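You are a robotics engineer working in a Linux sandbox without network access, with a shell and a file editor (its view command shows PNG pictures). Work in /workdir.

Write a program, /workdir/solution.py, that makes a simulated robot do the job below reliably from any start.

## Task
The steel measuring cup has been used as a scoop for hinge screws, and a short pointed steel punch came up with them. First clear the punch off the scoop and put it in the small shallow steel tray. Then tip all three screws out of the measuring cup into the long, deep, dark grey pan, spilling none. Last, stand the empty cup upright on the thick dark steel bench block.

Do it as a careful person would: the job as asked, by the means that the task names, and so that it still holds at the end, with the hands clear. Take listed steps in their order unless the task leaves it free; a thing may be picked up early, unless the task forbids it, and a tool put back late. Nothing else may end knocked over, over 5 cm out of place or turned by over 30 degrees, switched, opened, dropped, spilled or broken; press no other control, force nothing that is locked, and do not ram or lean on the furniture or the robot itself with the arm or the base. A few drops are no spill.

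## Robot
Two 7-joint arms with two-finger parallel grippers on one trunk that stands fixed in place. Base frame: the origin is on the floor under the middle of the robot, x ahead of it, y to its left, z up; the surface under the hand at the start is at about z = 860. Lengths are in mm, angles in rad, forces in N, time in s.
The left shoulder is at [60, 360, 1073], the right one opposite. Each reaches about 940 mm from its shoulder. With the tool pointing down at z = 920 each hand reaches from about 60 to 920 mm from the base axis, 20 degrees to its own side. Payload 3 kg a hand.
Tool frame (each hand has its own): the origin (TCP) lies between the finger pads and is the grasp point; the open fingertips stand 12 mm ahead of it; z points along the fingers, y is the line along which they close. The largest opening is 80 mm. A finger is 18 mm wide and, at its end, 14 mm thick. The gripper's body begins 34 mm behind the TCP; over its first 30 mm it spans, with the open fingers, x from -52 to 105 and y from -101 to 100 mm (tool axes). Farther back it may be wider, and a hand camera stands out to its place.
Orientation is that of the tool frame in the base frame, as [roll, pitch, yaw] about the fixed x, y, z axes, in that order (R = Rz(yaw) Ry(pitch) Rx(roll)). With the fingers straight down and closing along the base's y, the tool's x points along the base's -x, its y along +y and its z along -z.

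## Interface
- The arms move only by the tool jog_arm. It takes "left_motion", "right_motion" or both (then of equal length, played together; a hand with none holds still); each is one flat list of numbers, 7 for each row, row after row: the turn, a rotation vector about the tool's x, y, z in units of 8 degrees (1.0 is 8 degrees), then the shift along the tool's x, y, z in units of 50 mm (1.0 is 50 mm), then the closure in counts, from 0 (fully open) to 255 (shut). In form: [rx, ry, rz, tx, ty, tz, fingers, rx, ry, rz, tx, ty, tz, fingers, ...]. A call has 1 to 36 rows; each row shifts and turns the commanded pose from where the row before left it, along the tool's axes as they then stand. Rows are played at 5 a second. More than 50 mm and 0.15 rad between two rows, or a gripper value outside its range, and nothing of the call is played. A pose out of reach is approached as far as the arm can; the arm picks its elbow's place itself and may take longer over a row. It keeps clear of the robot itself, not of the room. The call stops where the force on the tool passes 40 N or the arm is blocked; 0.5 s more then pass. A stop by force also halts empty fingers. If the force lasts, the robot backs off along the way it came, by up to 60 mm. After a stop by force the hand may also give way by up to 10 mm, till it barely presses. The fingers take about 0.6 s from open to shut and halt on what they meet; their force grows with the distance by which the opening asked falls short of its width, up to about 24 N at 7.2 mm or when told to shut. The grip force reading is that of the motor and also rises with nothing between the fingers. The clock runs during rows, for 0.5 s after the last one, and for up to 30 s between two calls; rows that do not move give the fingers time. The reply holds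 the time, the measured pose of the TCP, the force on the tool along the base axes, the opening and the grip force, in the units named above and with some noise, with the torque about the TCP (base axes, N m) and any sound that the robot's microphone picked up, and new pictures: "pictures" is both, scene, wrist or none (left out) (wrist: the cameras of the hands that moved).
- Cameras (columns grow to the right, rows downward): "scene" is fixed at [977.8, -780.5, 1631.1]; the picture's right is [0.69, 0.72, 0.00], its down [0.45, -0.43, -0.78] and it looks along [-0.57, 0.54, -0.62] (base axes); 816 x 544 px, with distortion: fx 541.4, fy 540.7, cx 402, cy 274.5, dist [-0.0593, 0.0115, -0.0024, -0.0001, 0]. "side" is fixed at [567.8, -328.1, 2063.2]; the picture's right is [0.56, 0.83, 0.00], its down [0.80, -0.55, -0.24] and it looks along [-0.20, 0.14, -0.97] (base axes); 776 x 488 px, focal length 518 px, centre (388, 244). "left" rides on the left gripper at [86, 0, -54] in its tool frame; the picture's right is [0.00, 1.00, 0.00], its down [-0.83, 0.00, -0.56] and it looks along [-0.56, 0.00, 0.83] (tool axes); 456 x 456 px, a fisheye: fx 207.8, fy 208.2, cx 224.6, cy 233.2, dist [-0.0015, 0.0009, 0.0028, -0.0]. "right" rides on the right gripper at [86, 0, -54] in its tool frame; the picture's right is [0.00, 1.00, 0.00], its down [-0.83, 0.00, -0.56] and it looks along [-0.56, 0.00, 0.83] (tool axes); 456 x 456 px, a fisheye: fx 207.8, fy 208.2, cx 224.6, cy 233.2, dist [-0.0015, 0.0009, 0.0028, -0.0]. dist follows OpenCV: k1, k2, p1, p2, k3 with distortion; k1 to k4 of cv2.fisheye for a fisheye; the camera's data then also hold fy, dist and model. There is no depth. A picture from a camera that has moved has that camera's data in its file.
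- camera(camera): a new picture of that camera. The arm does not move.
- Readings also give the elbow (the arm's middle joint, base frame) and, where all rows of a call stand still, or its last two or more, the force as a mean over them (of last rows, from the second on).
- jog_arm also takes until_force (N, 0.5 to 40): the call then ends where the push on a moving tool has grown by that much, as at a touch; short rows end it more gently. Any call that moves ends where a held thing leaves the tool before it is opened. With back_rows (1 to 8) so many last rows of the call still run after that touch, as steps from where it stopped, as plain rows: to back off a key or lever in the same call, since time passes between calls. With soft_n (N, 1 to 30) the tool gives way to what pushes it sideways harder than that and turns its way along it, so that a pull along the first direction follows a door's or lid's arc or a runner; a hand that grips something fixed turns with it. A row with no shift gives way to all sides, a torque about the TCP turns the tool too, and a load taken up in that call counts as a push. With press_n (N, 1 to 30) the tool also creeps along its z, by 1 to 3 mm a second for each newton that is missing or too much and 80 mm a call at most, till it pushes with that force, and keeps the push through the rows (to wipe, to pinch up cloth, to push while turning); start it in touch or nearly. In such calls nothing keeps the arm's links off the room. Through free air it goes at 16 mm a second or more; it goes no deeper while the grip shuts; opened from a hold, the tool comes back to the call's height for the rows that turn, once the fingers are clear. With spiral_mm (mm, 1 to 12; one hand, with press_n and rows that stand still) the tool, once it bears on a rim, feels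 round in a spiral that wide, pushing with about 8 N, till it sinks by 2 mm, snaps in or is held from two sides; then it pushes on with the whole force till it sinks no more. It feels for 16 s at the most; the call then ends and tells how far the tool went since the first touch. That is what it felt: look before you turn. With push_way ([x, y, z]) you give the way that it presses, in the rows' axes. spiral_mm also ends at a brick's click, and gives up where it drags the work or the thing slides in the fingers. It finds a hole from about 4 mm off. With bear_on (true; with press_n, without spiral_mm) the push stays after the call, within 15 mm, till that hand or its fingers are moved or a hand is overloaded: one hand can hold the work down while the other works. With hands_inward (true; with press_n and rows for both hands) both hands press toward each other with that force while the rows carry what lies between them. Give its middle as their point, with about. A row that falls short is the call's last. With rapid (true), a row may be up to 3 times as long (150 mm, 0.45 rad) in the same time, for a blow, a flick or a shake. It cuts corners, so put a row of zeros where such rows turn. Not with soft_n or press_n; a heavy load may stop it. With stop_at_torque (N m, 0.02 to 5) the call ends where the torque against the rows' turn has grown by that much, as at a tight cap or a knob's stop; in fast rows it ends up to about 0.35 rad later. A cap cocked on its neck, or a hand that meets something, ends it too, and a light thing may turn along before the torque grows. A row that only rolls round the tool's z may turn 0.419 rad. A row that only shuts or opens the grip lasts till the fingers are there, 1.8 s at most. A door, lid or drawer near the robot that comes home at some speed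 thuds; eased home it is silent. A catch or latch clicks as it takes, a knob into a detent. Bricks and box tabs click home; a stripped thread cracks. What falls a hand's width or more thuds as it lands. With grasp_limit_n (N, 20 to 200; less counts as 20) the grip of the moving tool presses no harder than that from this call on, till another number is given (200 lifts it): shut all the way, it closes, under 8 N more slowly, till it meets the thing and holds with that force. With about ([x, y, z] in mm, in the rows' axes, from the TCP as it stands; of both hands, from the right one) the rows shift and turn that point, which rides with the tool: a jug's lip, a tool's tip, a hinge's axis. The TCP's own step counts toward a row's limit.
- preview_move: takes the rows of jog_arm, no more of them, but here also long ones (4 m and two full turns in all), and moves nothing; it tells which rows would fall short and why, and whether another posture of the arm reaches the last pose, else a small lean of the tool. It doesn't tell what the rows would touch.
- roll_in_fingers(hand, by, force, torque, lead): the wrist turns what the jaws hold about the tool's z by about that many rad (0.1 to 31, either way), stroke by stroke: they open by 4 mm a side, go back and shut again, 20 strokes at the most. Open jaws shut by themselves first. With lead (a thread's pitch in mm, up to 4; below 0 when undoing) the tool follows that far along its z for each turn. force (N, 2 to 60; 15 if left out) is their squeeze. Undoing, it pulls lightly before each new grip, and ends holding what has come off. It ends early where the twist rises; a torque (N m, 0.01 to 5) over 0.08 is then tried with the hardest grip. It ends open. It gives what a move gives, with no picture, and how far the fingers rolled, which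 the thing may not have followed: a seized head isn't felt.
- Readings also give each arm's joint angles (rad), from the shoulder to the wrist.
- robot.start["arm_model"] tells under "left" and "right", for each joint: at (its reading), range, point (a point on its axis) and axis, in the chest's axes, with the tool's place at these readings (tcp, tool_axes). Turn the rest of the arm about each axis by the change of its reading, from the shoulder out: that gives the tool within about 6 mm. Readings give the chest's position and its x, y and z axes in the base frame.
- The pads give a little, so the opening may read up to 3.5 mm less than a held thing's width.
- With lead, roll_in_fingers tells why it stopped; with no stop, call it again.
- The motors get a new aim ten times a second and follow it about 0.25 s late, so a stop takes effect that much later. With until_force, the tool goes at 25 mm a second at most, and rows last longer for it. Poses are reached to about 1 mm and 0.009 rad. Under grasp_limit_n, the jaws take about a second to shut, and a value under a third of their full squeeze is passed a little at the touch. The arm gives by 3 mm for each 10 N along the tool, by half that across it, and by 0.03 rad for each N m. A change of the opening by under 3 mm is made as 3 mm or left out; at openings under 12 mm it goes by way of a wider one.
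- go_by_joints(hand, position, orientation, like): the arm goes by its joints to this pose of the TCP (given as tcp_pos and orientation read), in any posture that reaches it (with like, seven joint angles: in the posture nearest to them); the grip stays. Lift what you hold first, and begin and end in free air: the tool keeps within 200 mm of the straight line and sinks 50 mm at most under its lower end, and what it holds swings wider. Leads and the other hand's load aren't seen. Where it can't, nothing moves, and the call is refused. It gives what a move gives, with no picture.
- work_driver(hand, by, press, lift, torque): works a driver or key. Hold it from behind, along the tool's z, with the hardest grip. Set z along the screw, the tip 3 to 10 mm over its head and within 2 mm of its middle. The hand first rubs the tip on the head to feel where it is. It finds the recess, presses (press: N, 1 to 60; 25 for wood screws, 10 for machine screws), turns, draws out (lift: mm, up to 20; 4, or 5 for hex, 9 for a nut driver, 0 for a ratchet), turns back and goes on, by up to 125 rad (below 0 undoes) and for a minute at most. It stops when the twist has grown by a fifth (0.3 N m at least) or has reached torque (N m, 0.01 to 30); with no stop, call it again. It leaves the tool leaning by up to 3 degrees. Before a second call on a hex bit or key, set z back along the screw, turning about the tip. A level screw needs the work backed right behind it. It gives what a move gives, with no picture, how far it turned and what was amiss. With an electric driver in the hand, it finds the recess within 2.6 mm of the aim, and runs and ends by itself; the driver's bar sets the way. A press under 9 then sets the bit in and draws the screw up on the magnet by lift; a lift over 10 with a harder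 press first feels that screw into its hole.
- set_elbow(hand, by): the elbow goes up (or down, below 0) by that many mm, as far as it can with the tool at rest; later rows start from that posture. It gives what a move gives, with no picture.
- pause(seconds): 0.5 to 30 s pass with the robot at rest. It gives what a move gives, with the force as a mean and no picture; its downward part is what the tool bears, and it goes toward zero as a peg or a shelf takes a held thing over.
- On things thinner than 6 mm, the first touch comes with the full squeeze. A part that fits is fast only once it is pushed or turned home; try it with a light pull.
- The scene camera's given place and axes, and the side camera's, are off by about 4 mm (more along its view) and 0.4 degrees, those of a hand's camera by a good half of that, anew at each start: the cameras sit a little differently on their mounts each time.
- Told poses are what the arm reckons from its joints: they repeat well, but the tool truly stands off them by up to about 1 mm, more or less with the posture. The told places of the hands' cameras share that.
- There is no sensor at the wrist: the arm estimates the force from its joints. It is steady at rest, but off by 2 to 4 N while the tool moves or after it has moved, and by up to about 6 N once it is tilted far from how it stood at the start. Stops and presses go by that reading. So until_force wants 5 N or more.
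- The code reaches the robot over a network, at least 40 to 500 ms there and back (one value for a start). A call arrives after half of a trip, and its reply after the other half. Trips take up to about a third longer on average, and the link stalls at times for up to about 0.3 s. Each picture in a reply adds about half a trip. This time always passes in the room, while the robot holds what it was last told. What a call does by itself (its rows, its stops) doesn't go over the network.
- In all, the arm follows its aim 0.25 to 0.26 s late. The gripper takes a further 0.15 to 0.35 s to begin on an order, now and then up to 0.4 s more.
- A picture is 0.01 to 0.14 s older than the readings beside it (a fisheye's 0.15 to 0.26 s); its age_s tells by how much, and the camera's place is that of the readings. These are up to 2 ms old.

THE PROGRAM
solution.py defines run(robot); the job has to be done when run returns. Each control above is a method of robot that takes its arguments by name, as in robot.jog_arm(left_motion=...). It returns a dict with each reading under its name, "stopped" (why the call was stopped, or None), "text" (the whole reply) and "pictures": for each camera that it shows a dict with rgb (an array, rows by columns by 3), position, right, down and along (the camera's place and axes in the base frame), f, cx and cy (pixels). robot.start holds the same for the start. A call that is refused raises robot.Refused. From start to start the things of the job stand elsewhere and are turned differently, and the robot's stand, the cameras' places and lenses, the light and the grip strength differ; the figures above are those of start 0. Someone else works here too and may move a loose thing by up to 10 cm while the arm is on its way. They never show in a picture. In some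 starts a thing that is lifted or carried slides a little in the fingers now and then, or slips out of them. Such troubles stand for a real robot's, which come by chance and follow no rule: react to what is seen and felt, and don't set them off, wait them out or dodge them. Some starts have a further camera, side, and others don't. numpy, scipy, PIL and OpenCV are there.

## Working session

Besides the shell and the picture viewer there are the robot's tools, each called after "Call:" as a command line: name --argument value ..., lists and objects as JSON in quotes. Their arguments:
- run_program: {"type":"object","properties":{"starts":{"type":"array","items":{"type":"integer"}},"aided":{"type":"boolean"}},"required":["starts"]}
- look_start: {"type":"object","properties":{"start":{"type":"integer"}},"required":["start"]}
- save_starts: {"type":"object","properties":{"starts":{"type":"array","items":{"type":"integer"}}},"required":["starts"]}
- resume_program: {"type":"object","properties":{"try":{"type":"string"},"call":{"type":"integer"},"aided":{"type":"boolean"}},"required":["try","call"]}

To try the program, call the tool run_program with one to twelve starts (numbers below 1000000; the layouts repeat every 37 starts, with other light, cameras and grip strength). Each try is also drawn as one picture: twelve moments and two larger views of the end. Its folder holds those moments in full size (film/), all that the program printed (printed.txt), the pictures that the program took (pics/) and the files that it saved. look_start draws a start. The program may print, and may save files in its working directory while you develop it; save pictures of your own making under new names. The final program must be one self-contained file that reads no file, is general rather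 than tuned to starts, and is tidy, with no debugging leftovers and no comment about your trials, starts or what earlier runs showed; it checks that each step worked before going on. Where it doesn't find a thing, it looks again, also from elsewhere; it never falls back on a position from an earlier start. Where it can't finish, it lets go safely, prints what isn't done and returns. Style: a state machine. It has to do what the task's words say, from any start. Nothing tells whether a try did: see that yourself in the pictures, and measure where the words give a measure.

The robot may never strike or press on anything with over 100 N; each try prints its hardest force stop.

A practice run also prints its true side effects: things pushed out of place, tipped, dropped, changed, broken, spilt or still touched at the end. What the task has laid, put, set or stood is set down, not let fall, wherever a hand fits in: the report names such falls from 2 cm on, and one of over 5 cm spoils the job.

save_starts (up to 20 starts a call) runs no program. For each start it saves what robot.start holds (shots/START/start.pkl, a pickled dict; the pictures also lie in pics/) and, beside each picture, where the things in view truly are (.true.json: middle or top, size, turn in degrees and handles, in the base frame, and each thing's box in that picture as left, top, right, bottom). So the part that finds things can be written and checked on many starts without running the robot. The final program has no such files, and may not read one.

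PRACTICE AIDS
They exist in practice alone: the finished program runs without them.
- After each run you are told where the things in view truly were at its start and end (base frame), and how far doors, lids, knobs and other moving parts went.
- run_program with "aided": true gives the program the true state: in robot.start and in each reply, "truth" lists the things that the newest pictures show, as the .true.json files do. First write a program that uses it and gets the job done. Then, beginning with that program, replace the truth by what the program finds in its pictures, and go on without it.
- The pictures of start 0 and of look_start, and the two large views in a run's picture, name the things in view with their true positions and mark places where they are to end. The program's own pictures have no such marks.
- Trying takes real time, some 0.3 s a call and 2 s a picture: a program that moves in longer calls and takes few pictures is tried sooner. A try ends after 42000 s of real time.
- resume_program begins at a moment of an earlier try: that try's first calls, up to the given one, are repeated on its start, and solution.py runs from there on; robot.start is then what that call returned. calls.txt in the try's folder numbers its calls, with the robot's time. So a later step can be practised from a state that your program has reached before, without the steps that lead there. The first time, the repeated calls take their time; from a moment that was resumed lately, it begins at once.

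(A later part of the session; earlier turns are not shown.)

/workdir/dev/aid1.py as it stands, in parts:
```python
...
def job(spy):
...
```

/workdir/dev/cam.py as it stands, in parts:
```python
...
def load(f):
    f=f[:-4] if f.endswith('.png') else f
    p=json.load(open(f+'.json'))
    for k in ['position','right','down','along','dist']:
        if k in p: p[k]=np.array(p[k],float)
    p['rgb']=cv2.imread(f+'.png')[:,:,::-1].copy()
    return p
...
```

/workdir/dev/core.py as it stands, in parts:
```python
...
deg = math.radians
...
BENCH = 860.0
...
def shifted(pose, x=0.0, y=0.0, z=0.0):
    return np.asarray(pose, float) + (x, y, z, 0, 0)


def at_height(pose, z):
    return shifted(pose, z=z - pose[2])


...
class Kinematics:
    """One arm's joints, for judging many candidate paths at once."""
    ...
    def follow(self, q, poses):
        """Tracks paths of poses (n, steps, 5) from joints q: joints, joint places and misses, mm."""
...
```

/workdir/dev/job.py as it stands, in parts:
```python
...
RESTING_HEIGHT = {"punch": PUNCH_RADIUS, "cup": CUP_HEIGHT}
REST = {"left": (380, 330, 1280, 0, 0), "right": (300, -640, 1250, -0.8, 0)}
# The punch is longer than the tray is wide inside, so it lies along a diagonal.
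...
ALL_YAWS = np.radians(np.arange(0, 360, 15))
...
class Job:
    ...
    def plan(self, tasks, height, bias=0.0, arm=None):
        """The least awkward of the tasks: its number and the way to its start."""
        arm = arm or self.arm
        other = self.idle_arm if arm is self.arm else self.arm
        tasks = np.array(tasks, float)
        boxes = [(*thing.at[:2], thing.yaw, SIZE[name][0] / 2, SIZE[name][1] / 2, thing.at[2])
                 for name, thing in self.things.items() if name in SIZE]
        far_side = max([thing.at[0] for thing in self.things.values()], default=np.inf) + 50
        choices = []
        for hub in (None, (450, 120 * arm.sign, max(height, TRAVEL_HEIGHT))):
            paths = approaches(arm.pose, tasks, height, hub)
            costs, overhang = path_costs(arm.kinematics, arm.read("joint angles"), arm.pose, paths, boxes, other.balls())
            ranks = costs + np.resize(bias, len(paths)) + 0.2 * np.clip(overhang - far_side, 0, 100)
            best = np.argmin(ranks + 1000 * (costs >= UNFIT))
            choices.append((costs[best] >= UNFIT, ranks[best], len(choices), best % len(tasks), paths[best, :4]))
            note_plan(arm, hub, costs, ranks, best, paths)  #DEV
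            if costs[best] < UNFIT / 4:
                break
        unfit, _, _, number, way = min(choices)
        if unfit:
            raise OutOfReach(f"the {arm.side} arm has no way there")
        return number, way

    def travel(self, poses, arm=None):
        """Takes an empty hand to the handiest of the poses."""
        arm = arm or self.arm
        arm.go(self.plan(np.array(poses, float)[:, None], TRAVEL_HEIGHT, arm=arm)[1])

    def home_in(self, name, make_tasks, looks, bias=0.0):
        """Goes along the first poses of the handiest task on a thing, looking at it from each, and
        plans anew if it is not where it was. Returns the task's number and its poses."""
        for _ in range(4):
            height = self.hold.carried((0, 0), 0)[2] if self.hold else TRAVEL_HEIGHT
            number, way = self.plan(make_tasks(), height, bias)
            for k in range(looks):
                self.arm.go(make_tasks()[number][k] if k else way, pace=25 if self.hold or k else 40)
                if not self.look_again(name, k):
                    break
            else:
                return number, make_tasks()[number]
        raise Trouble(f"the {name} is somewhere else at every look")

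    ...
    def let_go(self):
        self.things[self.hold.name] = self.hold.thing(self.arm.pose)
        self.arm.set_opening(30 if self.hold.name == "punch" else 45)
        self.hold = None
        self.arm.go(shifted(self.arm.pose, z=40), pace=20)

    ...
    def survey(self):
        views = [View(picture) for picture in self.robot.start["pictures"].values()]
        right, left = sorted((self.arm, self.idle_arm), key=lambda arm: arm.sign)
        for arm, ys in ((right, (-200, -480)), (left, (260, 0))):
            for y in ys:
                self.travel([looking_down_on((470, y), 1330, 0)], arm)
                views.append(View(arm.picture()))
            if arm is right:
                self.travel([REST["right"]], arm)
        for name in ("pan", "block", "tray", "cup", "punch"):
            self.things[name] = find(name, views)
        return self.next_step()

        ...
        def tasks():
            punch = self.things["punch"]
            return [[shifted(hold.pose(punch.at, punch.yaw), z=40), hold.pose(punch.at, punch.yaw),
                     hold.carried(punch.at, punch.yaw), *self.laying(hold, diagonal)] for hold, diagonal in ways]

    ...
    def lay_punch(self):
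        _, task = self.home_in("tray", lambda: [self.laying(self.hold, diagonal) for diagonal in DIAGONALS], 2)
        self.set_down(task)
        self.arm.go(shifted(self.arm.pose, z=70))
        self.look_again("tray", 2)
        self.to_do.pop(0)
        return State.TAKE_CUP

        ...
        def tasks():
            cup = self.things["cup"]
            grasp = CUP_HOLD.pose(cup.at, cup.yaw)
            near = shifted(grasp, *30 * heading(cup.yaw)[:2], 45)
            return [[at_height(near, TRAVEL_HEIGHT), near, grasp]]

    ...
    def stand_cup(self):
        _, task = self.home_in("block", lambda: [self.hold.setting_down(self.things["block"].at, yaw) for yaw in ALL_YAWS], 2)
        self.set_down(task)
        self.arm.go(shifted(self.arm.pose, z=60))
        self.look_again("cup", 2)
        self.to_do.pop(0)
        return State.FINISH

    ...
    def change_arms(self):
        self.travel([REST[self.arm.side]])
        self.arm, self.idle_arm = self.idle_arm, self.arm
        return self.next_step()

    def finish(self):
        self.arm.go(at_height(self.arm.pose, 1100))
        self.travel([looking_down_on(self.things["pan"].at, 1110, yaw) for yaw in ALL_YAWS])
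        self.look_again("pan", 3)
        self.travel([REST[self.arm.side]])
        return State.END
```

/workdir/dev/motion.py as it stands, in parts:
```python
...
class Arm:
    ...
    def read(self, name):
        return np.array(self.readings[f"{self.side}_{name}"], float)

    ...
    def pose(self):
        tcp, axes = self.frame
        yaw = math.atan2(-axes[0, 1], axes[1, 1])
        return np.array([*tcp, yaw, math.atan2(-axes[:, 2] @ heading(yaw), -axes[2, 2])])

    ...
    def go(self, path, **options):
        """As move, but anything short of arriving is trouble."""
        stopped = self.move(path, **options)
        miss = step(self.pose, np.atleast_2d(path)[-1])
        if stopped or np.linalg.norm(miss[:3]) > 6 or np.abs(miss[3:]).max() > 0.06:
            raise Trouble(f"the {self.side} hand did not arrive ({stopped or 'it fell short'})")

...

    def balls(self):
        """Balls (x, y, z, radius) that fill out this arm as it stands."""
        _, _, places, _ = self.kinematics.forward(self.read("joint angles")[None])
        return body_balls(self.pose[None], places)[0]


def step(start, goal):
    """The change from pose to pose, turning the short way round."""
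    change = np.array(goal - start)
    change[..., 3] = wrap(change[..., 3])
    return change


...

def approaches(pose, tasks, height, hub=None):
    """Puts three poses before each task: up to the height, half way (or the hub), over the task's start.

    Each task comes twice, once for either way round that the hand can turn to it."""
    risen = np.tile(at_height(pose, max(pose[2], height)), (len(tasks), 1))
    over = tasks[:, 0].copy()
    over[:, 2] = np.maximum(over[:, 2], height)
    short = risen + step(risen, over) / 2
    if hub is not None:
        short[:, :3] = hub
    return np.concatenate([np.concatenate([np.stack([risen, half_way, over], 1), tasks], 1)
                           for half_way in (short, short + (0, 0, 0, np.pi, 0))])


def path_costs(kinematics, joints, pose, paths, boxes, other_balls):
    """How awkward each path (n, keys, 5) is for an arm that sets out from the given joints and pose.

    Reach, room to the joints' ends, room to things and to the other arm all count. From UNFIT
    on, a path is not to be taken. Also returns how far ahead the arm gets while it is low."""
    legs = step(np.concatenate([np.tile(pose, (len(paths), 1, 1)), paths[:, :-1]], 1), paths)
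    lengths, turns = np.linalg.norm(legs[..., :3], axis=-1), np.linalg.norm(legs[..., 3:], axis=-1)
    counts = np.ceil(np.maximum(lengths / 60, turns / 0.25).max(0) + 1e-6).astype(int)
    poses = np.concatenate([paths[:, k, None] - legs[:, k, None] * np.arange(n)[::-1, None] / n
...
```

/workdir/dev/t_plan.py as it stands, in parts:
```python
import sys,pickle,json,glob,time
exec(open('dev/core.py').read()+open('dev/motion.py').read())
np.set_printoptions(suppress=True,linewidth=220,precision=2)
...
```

```bash
cd /workdir && python - <<'EOF'
s=open('dev/motion.py').read()
a=s.index("def approaches"); b=s.index("def path_costs")
s=s[:a]+s[b:]
s=s.replace('''    def balls(self):''','''    def raised(self, poses, height):
        """The poses brought up to at least a height; far out they also come in, to stay within reach."""
        poses = np.array(poses, float)
        rise = np.maximum(height - poses[..., 2:3], 0)
        inward = self.kinematics.shoulder[:2] - poses[..., :2]
        distance = np.linalg.norm(inward, axis=-1, keepdims=True)
        poses[..., :2] += inward / distance * rise * np.clip((distance - 650) / 300, 0, 0.5)
        poses[..., 2:3] += rise
        return poses

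    def approaches(self, tasks, height, hub=None):
        """Puts three poses before each task: up to the height, half way (or the hub), over the task's start.

        Each task comes twice, once for either way round that the hand can turn to it."""
        risen = np.tile(self.raised(self.pose, height), (len(tasks), 1))
        over = self.raised(tasks[:, 0], height)
        short = risen + step(risen, over) / 2
        if hub is not None:
            short[:, :3] = hub
        return np.concatenate([np.concatenate([np.stack([risen, half_way, over], 1), tasks], 1)
                               for half_way in (short, short + (0, 0, 0, np.pi, 0))])

    def balls(self):''')
open('dev/motion.py','w').write(s)
s=open('dev/job.py').read()
s=s.replace("approaches(arm.pose, tasks, height, hub)","arm.approaches(tasks, height, hub)")
s=s.replace('REST = {"left": (380, 330, 1280, 0, 0), "right": (300, -640, 1250, -0.8, 0)}','REST = {"left": (400, 330, 1280), "right": (300, -640, 1250)}')
s=s.replace('self.travel([REST["right"]], arm)','self.rest(arm)').replace('self.travel([REST[self.arm.side]])','self.rest(self.arm)')
s=s.replace('''    def home_in(''','''    def rest(self, arm):
        self.travel([(*REST[arm.side], yaw, 0) for yaw in ALL_YAWS[::2]], arm)

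    def home_in(''')
s=s.replace("self.arm.go(shifted(self.arm.pose, z=70))","self.arm.go(self.arm.raised(self.arm.pose, BENCH + 125))")
s=s.replace("self.arm.go(shifted(self.arm.pose, z=60))","self.arm.go(self.arm.raised(self.arm.pose, BENCH + 200))")
s=s.replace("        self.arm.go(at_height(self.arm.pose, 1100))\n","")
s=s.replace("self.arm.go(shifted(self.arm.pose, z=40), pace=20)","self.arm.go(self.arm.raised(self.arm.pose, self.arm.pose[2] + 40), pace=20)")
open('dev/job.py','w').write(s)
EOF
python dev/mock.py $(seq 0 36) 2>&1 | cut -c1-260 | awk '!/plan/ || $0 ~ /cost ([2-9][0-9]|[0-9][0-9][0-9])\./'
```

```text
0 The job is done. |  {'locker': (54, 'LAY_PUNCH'), 'door': (4, 'look pan 3')} t 118 cpu 2
1 The job is done. |  {'locker': (74, 'LAY_PUNCH'), 'door': (117, 'TAKE_CUP')} t 120 cpu 1
2 The job is done. |  {'locker': (130, 'LAY_PUNCH'), 'door': (117, 'TAKE_CUP')} t 118 cpu 1
3 The job is done. |  {'locker': (112, 'LAY_PUNCH'), 'door': (117, 'TAKE_CUP')} t 126 cpu 2
  54.4    plan left  cost 180.9 rank 180.9 [  1. 100.  80.   0.   0.   0.   0.   0.] [154. 122.  90.  90.] 45.0
4 The job is done. |  {'locker': (50, 'LAY_PUNCH'), 'door': (-3, 'look pan 3')} t 118 cpu 1
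5 The job is done. |  {'locker': (186, 'LAY_PUNCH'), 'door': (117, 'TAKE_CUP')} t 115 cpu 1
6 The job is done. |  {'locker': (77, 'look pan 0'), 'door': (63, 'look pan 3')} t 128 cpu 2
7 The job is done. |  {'locker': (80, 'LAY_PUNCH'), 'door': (117, 'TAKE_CUP')} t 118 cpu 1
8 The job is done. |  {'locker': (123, 'LAY_PUNCH'), 'door': (117, 'TAKE_CUP')} t 115 cpu 1
9 The job is done. |  {'locker': (57, 'LAY_PUNCH'), 'door': (117, 'TAKE_CUP')} t 117 cpu 1
10 TAKE_PUNCH: the left arm has no way there | TAKE_CUP: the right arm has no way there | The job is done. |  {'locker': (105, 'CHANGE_ARMS'), 'door': (117, 'TAKE_CUP')} t 134 cpu 2
  21.4    plan left  cost 80.3 rank 86.3 [ 3.  0. 78.  0.  0.  0.  0.  0.] [  0. 270. 179. -23.] 0.0
  21.4    plan left hub cost 181.3 rank 181.3 [  1. 100.  80.   0.   0.   0.   0.   0.] [  0.  -0.  -1. -23.] -0.0
  62.0    plan right  cost 330.6 rank 331.5 [  1. 100.  12. 137.   0.   0.   0.  81.] [157. 124.  90.  90.] 45.0
  62.0    plan right hub cost 184.2 rank 204.2 [  2. 100.  80.   0.   0.   0.   0.   2.] [157. 304.  90.  90.] 45.0
11 The job is done. |  {'locker': (182, 'TAKE_CUP'), 'door': (5, 'look pan 3')} t 120 cpu 2
  90.8    plan left  cost 24.9 rank 24.9 [ 1.  0.  0.  0.  0.  1. 23.  0.] [-105. -195.   75.   75.] 45.0
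12 The job is done. |  {'locker': (168, 'LAY_PUNCH'), 'door': (117, 'TAKE_CUP')} t 120 cpu 1
13 The job is done. |  {'locker': (148, 'LAY_PUNCH'), 'door': (-1, 'look pan 3')} t 119 cpu 1
14 The job is done. |  {'locker': (166, 'LAY_PUNCH'), 'door': (4, 'look pan 3')} t 123 cpu 2
15 The job is done. |  {'locker': (12, 'LAY_PUNCH'), 'door': (-4, 'look pan 3')} t 118 cpu 1
16 STAND_CUP: the left arm has no way there | TAKE_CUP: the right arm has no way there | STAND_CUP: the left arm has no way there | TAKE_CUP: the right arm has no way there | STAND_CUP: the left arm has no way there |   MISS CHANGE_ARMS 25.0 | TAKE_CUP: the ri
  90.4    plan left  cost 175.2 rank 176.6 [  1. 100.   0.  74.   0.   0.   0.   0.] [-105.  -45.   15.   15.] 45.0
  90.4    plan left hub cost 180.1 rank 182.5 [  1. 100.   0.  79.   0.   0.   0.   0.] [-105.  -75.  315.  315.] 45.0
 107.8    plan right  cost 191.3 rank 191.3 [  1. 100.  80.   0.   0.   0.  10.   0.] [  0.  83. 165. 165.] 45.0
 107.8    plan right hub cost 191.6 rank 191.6 [  2. 100.  80.   0.   0.   0.  10.   0.] [  0.  83. 165. 165.] 45.0
 123.8    plan left  cost 188.1 rank 188.1 [  0. 100.   0.  82.   0.   0.   4.   1.] [165. 172. 180. 180.] 45.0
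 123.8    plan left hub cost 181.4 rank 181.4 [  1. 100.  80.   0.   0.   0.   0.   0.] [165. 135. 105. 105.] 45.0
 137.2    plan right  cost 191.3 rank 191.3 [  1. 100.  80.   0.   0.   0.  10.   0.] [  0.  83. 165. 165.] 45.0
 137.2    plan right hub cost 191.6 rank 191.6 [  2. 100.  80.   0.   0.   0.  10.   0.] [  0.  83. 165. 165.] 45.0
 153.2    plan left  cost 199.5 rank 199.5 [  2. 100.   0.  90.   0.   0.   0.   8.] [165. 285.  45.  45.] 45.0
 153.2    plan left hub cost 175.8 rank 175.8 [  2. 100.   0.  70.   0.   0.   0.   4.] [165. 232. 300. 300.] 45.0
 166.6    plan right  cost 191.3 rank 191.3 [  1. 100.  80.   0.   0.   0.  10.   0.] [  0.  83. 165. 165.] 45.0
 166.6    plan right hub cost 191.6 rank 191.6 [  2. 100.  80.   0.   0.   0.  10.   0.] [  0.  83. 165. 165.] 45.0
 182.6    plan left  cost 277.4 rank 277.4 [  1. 100.  80.  97.   0.   0.   0.   0.] [165. 112.  60.  60.] 45.0
 182.6    plan left hub cost 202.8 rank 202.8 [  2. 100.   0. 101.   0.   0.   0.   0.] [165. 240. 315. 315.] 45.0
 196.0    plan right  cost 191.3 rank 191.3 [  1. 100.  80.   0.   0.   0.  10.   0.] [  0.  83. 165. 165.] 45.0
 196.0    plan right hub cost 191.6 rank 191.6 [  2. 100.  80.   0.   0.   0.  10.   0.] [  0.  83. 165. 165.] 45.0
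 212.0    plan left  cost 277.4 rank 277.4 [  1. 100.  80.  97.   0.   0.   0.   0.] [165. 112.  60.  60.] 45.0
 212.0    plan left hub cost 202.8 rank 202.8 [  2. 100.   0. 101.   0.   0.   0.   0.] [165. 240. 315. 315.] 45.0
17 The job is done. |  {'locker': (91, 'LAY_PUNCH'), 'door': (-9, 'look pan 3')} t 119 cpu 1
18 The job is done. |  {'locker': (120, 'LAY_PUNCH'), 'door': (41, 'look pan 3')} t 119 cpu 2
19 The job is done. |  {'locker': (42, 'LAY_PUNCH'), 'door': (117, 'TAKE_CUP')} t 117 cpu 2
20 The job is done. |  {'locker': (31, 'LAY_PUNCH'), 'door': (6, 'look pan 3')} t 120 cpu 1
21 The job is done. |  {'locker': (62, 'LAY_PUNCH'), 'door': (117, 'TAKE_CUP')} t 119 cpu 2
22 LAY_PUNCH: the left arm has no way there | TAKE_CUP: the right arm has no way there | The job is done. |  {'locker': (101, 'LAY_PUNCH'), 'door': (117, 'TAKE_CUP')} t 173 cpu 3
  21.4    plan left  cost 49.2 rank 55.4 [ 2.  0.  0. 37. 11.  0.  0.  0.] [  0. 270. 179. 209.] 30.0
  21.4    plan left hub cost 47.6 rank 53.7 [ 2.  0.  0. 34. 11.  0.  0.  0.] [  0. 270. 179. 209.] 30.0
  36.6    plan left  cost 57.1 rank 58.1 [ 1.  0.  0. 45. 11.  1.  0.  0.] [179. 194. 209. 209.] 30.0
  36.6    plan left hub cost 68.4 rank 69.3 [ 1.  0.  0. 57. 11.  0.  0.  0.] [179. 194. 209. 209.] 30.0
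  36.6    plan left  cost 66.3 rank 66.3 [ 2.  0.  0. 65.  0.  0.  0.  0.] [179. 270. 360. 360.] 30.0
  62.2    plan right  cost 46.1 rank 48.2 [ 3.  0.  0.  0. 43.  0.  0.  0.] [   0.   97. -165.   29.] -30.0
  62.2    plan right hub cost 48.6 rank 50.7 [ 3.  0.  0.  0. 43.  3.  0.  0.] [   0.   97. -165.   29.] -30.0
  78.6    plan right  cost 32.7 rank 32.7 [ 1.  0.  0.  0. 31.  0.  0.  0.] [-165. -248.   29.   29.] -30.0
  78.6    plan right hub cost 32.6 rank 32.6 [ 2.  0.  0.  0. 31.  0.  0.  0.] [-165. -248.   29.   29.] -30.0
  99.0    plan right  cost 262.8 rank 262.8 [  1. 100.   2. 117.   0.   0.   0.  43.] [29. 60. 90. 90.] 45.0
  99.0    plan right hub cost 210.8 rank 210.8 [  2. 100.   0.  94.   0.   0.   0.  16.] [29. 60. 90. 90.] 45.0
23 TAKE_PUNCH: the left arm has no way there | TAKE_CUP: the right arm has no way there | The job is done. |  {'locker': (146, 'STAND_CUP'), 'door': (117, 'TAKE_CUP')} t 136 cpu 2
  21.0    plan left  cost 78.0 rank 88.8 [ 2.  0. 76.  0.  0.  0.  0.  0.] [ -30. -106.  179.  216.] 0.0
  21.0    plan left hub cost 181.7 rank 182.9 [  1. 100.  80.   0.   0.   0.   0.   0.] [-30. -16.  -1.  36.] -15.0
  31.6    plan right  cost 101.6 rank 110.4 [ 3.  0.  0.  0.  0.  0.  0. 99.] [-30.  74. 179. 396.] 0.0
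  31.6    plan right hub cost 27.4 rank 36.0 [ 3.  0.  0.  0. 11.  0.  1. 13.] [-30.  74. 179. 216.] 30.0
  66.0    plan right  cost 345.2 rank 345.2 [  1. 100.   7.  86.   0.   0.  31. 120.] [-144. -207.   90.   90.] 45.0
  66.0    plan right hub cost 410.0 rank 410.1 [  1. 100.  38. 132.   0. 128.   0.  10.] [-144. -207.   90.   90.] 45.0
24 STAND_CUP: the left arm has no way there | TAKE_CUP: the right arm has no way there | TAKE_CUP: the left arm has no way there | TAKE_CUP: the right arm has no way there | TAKE_CUP: the left arm has no way there | TAKE_CUP: the right arm has no way there | T
  92.0    plan left  cost 270.3 rank 270.3 [  1. 100.   0.  85.   0.   0.  70.  14.] [-135. -120.  255.  255.] 45.0
  92.0    plan left hub cost 182.0 rank 184.5 [  2. 100.  80.   0.   0.   0.   0.   0.] [-135. -217.   60.   60.] 45.0
  92.0    plan left  cost 32.8 rank 32.8 [ 1.  0.  0.  0.  0.  0. 32.  0.] [-135. -165.  165.  165.] 45.0
  92.0    plan left hub cost 33.5 rank 33.5 [ 1.  0.  0.  0.  0.  0. 32.  0.] [-135. -165.  165.  165.] 45.0
 109.0    plan right  cost 374.8 rank 374.8 [  1. 100.  80.   0.   0.   0. 193.   0.] [  0.  83. 165. 165.] 45.0
 109.0    plan right hub cost 375.4 rank 375.4 [  2. 100.  80.   0.   0.   0. 193.   0.] [  0.  83. 165. 165.] 45.0
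 109.0    plan left  cost 195.8 rank 195.8 [  1.   0.   0.   0.   0.   0. 193.   1.] [180. 172. 165. 165.] 45.0
 109.0    plan left hub cost 195.9 rank 195.9 [  1.   0.   0.   0.   0.   0. 193.   1.] [180. 172. 165. 165.] 45.0
 109.0    plan right  cost 374.8 rank 374.8 [  1. 100.  80.   0.   0.   0. 193.   0.] [  0.  83. 165. 165.] 45.0
 109.0    plan right hub cost 375.4 rank 375.4 [  2. 100.  80.   0.   0.   0. 193.   0.] [  0.  83. 165. 165.] 45.0
 109.0    plan left  cost 195.8 rank 195.8 [  1.   0.   0.   0.   0.   0. 193.   1.] [180. 172. 165. 165.] 45.0
 109.0    plan left hub cost 195.9 rank 195.9 [  1.   0.   0.   0.   0.   0. 193.   1.] [180. 172. 165. 165.] 45.0
 109.0    plan right  cost 374.8 rank 374.8 [  1. 100.  80.   0.   0.   0. 193.   0.] [  0.  83. 165. 165.] 45.0
 109.0    plan right hub cost 375.4 rank 375.4 [  2. 100.  80.   0.   0.   0. 193.   0.] [  0.  83. 165. 165.] 45.0
 109.0    plan left  cost 195.8 rank 195.8 [  1.   0.   0.   0.   0.   0. 193.   1.] [180. 172. 165. 165.] 45.0
 109.0    plan left hub cost 195.9 rank 195.9 [  1.   0.   0.   0.   0.   0. 193.   1.] [180. 172. 165. 165.] 45.0
 109.0    plan right  cost 374.8 rank 374.8 [  1. 100.  80.   0.   0.   0. 193.   0.] [  0.  83. 165. 165.] 45.0
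 109.0    plan right hub cost 375.4 rank 375.4 [  2. 100.  80.   0.   0.   0. 193.   0.] [  0.  83. 165. 165.] 45.0
 109.0    plan left  cost 195.8 rank 195.8 [  1.   0.   0.   0.   0.   0. 193.   1.] [180. 172. 165. 165.] 45.0
 109.0    plan left hub cost 195.9 rank 195.9 [  1.   0.   0.   0.   0.   0. 193.   1.] [180. 172. 165. 165.] 45.0
25 TAKE_PUNCH: the left arm has no way there | TAKE_CUP: the right arm has no way there | The job is done. |  {'locker': (110, 'STAND_CUP'), 'door': (117, 'TAKE_CUP')} t 131 cpu 2
  21.0    plan left  cost 54.8 rank 61.4 [ 3.  0. 52.  0.  0.  0.  0.  0.] [  0. 270. 179.  -9.] 0.0
  21.0    plan left hub cost 62.7 rank 62.7 [ 1.  0. 62.  0.  0.  0.  0.  0.] [ 0. -0. -1. -9.] -0.0
  31.6    plan right  cost 72.9 rank 86.1 [ 2.  0.  0.  0.  0.  0.  0. 71.] [-30.  74. 179. 101.] 0.0
  63.0    plan right  cost 323.5 rank 323.5 [  1. 100.   5. 126.   0.   0.   0.  91.] [-9. 40. 90. 90.] 45.0
  63.0    plan right hub cost 372.5 rank 372.5 [  1. 100.  27. 155.   0.   0.   0.  89.] [-9. 40. 90. 90.] 45.0
  68.4    plan left  cost 23.3 rank 23.3 [ 1.  0. 22.  0.  0.  0.  0.  0.] [ 0. 45. 90. 90.] 45.0
  68.4    plan left hub cost 23.8 rank 23.8 [ 1.  0. 23.  0.  0.  0.  0.  0.] [ 0. 45. 90. 90.] 45.0
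26 TAKE_PUNCH: the left arm has no way there | TAKE_CUP: the right arm has no way there | The job is done. |  {'locker': (55, 'LAY_PUNCH'), 'door': (52, 'look pan 3')} t 140 cpu 2
  21.0    plan left  cost 74.1 rank 85.7 [ 2.  0. 72.  0.  0.  0.  0.  0.] [  0. 270. 179. 309.] 0.0
  21.0    plan left hub cost 82.3 rank 91.3 [ 2.  0. 80.  0.  0.  0.  0.  0.] [  0. 270. 179. 489.] 0.0
  61.8    plan right  cost 284.1 rank 284.5 [  1. 100.   0.  79.   0.   0.   0. 104.] [-161. -216.   90.   90.] 45.0
  61.8    plan right hub cost 319.5 rank 319.8 [  1. 100.   0.  79.   0.   0. 110.  29.] [-161. -216.   90.   90.] 45.0
 108.6    plan left  cost 77.6 rank 77.6 [ 1.  0.  0.  0.  0.  1. 68.  8.] [-105. -188.   90.   90.] 45.0
27 TAKE_PUNCH: the left arm has no way there | TAKE_CUP: the right arm has no way there | The job is done. |  {'locker': (112, 'CHANGE_ARMS'), 'door': (117, 'TAKE_CUP')} t 137 cpu 2
  21.0    plan left  cost 75.7 rank 82.7 [ 2.  0. 73.  0.  0.  0.  0.  0.] [  0. 270. 179. 332.] 0.0
  21.0    plan left hub cost 182.8 rank 189.8 [  3. 100.  80.   0.   0.   0.   0.   0.] [  0. 270. 179. 332.] 0.0
  61.6    plan right  cost 265.6 rank 266.3 [  1. 100.   2. 118.   0.   0.   0.  44.] [152. 121.  90.  90.] 45.0
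  61.6    plan right hub cost 184.2 rank 204.2 [  2. 100.  80.   0.   0.   0.   0.   2.] [152. 301.  90.  90.] 45.0
28 The job is done. |  {'locker': (96, 'LAY_PUNCH'), 'door': (117, 'TAKE_CUP')} t 120 cpu 2
29 The job is done. |  {'locker': (128, 'LAY_PUNCH'), 'door': (117, 'TAKE_CUP')} t 119 cpu 1
30 The job is done. |  {'locker': (167, 'LAY_PUNCH'), 'door': (0, 'look pan 3')} t 117 cpu 1
31 The job is done. |  {'locker': (98, 'LAY_PUNCH'), 'door': (117, 'TAKE_CUP')} t 124 cpu 2
32 The job is done. |  {'locker': (167, 'LAY_PUNCH'), 'door': (117, 'TAKE_CUP')} t 117 cpu 2
33 The job is done. |  {'locker': (102, 'LAY_PUNCH'), 'door': (117, 'TAKE_CUP')} t 118 cpu 2
34 The job is done. |  {'locker': (20, 'LAY_PUNCH'), 'door': (117, 'TAKE_CUP')} t 122 cpu 1
35 TAKE_PUNCH: the left arm has no way there | TAKE_CUP: the right arm has no way there | The job is done. |  {'locker': (54, 'CHANGE_ARMS'), 'door': (117, 'TAKE_CUP')} t 140 cpu 2
  21.0    plan left  cost 54.2 rank 62.6 [ 2.  0. 52.  0.  0.  0.  0.  0.] [ -0. 270. 179. 228.] 0.0
  21.0    plan left hub cost 63.2 rank 68.5 [ 1.  0. 62.  0.  0.  0.  0.  0.] [-0. -1. -1. 48.] -0.0
  31.6    plan right  cost 72.7 rank 81.2 [ 2.  0.  0.  0.  0.  0.  0. 71.] [-30.  74. 179. 228.] 0.0
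  63.0    plan right  cost 309.1 rank 312.2 [  1. 100.   0. 111.   0.   0.   0.  97.] [48. 69. 90. 90.] 45.0
  63.0    plan right hub cost 440.3 rank 443.5 [  1. 100.   1. 116.   0.   0.   0. 222.] [48. 69. 90. 90.] 45.0
  68.4    plan left  cost 23.6 rank 23.6 [ 1.  0. 23.  0.  0.  0.  0.  0.] [-0. 45. 90. 90.] 45.0
  68.4    plan left hub cost 24.1 rank 24.1 [ 1.  0. 23.  0.  0.  0.  0.  0.] [-0. 45. 90. 90.] 45.0
 109.0    plan left  cost 142.2 rank 142.2 [  1.   0.   0.   0.   0.   0. 141.   0.] [-90. 172.  75.  75.] 45.0
36 The job is done. |  {'locker': (84, 'LAY_PUNCH'), 'door': (4, 'look pan 3')} t 122 cpu 1
```

```bash
cd /workdir && cat > /tmp/l.py <<'EOF'
import pickle
exec(''.join(open(f'dev/{n}.py').read() for n in ['core','motion','eyes_true','job','spy']))
np.set_printoptions(precision=2)
s=pickle.load(open('shots/10/start.pkl','rb')); K=Kinematics(s,'left'); print(K.low,K.high); print(Kinematics(s,'right').low,Kinematics(s,'right').high); print(K.points.round())
p0=np.array([*s['left_tcp_pos'],0,0])
for lean in(-15,0,15):
    g=np.array([338,300,925,0,deg(lean)]); P=np.linspace(p0,g,20)[None]
    q,pl,m=K.follow(s['left_joint angles'],P); print(lean,q[0,-1],m.max())
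# compare predicted and real joints in the logs
for r in ['007_start2','007_start3']:
    L=pickle.load(open(f'runs/{r}/log.pkl','rb'))
    for e in L:
        if e['cam']=='left': print(e['tag'],np.array(e['rd']['left_joint angles']),e['rd']['left_elbow'])
EOF
python /tmp/l.py
```

```text
[-2.86 -1.73 -2.86  0.1  -2.86 -0.58 -3.65] [2.86 1.73 2.86 3.04 2.86 3.12 2.08]
[-2.86 -1.73 -2.86  0.1  -2.86 -0.58 -3.65] [2.86 1.73 2.86 3.04 2.86 3.12 2.08]
[[  60.  360. 1073.]
 [  60.  360. 1073.]
 [ -11.  352. 1381.]
 [  69.  362. 1399.]
 [ 438.  414. 1524.]
 [ 438.  414. 1524.]
 [ 525.  425. 1417.]]
-15 [ 0.13 -0.84  0.25  3.04  0.22  0.47  0.13] 146.13566550878386
0 [ 0.07 -0.6   0.2   3.04  0.18  0.68  0.09] 13.61525257644655
15 [ 0.03 -0.42  0.18  2.88  0.15  0.94  0.08] 2.132945057523559e-05
start [ 0.   -0.52  0.06  2.    0.03  1.66  0.05] [-24.0, 356.0, 1387.8]
survey [ 0.07 -0.56  0.2   2.14  0.11  1.55  0.24] [-39.1, 349.9, 1383.9]
over punch [-0.05 -0.19 -0.03  2.59  0.04  0.48 -0.14] [82.1, 364.0, 1399.1]
near punch [-0.04 -0.1  -0.04  2.62  0.07  0.37 -0.16] [110.0, 365.2, 1396.1]
punch lifted [-0.05 -0.14 -0.04  2.6   0.05  0.42 -0.14] [96.0, 365.0, 1398.1]
over tray [ 0.36  0.62  0.13  1.48 -0.33  0.87  0.95] [290.0, 262.3, 1283.1]
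near tray [ 0.37  0.7   0.11  1.5  -0.35  0.79  0.97] [304.0, 255.1, 1261.9]
punch laid [ 0.37  0.61  0.11  1.47 -0.31  0.9   0.94] [286.9, 261.1, 1286.0]
over cup [-0.34  0.18 -0.2   1.99  0.68  1.49  0.76] [183.2, 422.1, 1369.1]
near cup [-0.35  0.29 -0.19  2.02  0.71  1.39  0.68] [212.9, 432.1, 1351.9]
cup lifted [-0.3   0.29 -0.16  2.1   0.75  1.29  0.65] [218.1, 424.0, 1352.1]
cup high [-0.3   0.18 -0.17  2.07  0.7   1.4   0.75] [185.0, 415.0, 1370.1]
over pan [ 0.48  0.88  0.29  0.95 -0.48  2.09 -0.36] [309.8, 203.1, 1212.9]
tipped [ 0.1  -0.24  0.02  2.67  1.91  0.96 -2.45] [65.1, 358.1, 1399.9]
tipped back [ 0.1   0.16  0.41  1.91 -0.07  1.08 -0.5 ] [179.9, 314.1, 1372.9]
upright [ 0.46  0.89  0.33  0.95 -0.51  2.09 -0.35] [311.1, 205.1, 1213.0]
over stand [ 0.81  0.89  0.57  1.19 -1.33  0.99 -1.61] [228.1, 120.9, 1219.1]
trouble [ 0.26  1.72  1.81  1.22 -1.45  1.03 -3.64] [344.9, 203.0, 1043.9]
start [ 0.02 -0.13 -0.    1.83  0.    1.45  0.02] [99.9, 359.0, 1397.0]
survey [ 0.13 -0.55  0.16  2.14  0.08  1.55  0.26] [-37.1, 358.8, 1385.0]
over punch [ 0.22  0.07 -0.13  2.41 -0.2   0.15 -2.88] [162.1, 347.8, 1383.0]
near punch [ 0.19  0.15 -0.11  2.42 -0.2   0.04 -2.88] [189.2, 344.0, 1373.0]
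punch lifted [ 0.19  0.11 -0.11  2.42 -0.25  0.09 -2.83] [175.9, 347.0, 1378.0]
over tray [ 0.41  1.02  0.1   0.91 -0.16  0.69 -3.03] [343.1, 226.9, 1167.0]
near tray [ 0.41  1.11  0.11  0.9  -0.17  0.61 -3.02] [349.9, 225.9, 1140.8]
punch laid [ 0.4   1.04  0.13  0.86 -0.18  0.74 -3.02] [345.0, 229.0, 1163.1]
trouble [-1.13  1.72  1.8   1.87 -1.33  1.22 -3.64] [267.0, 610.9, 1045.0]
```

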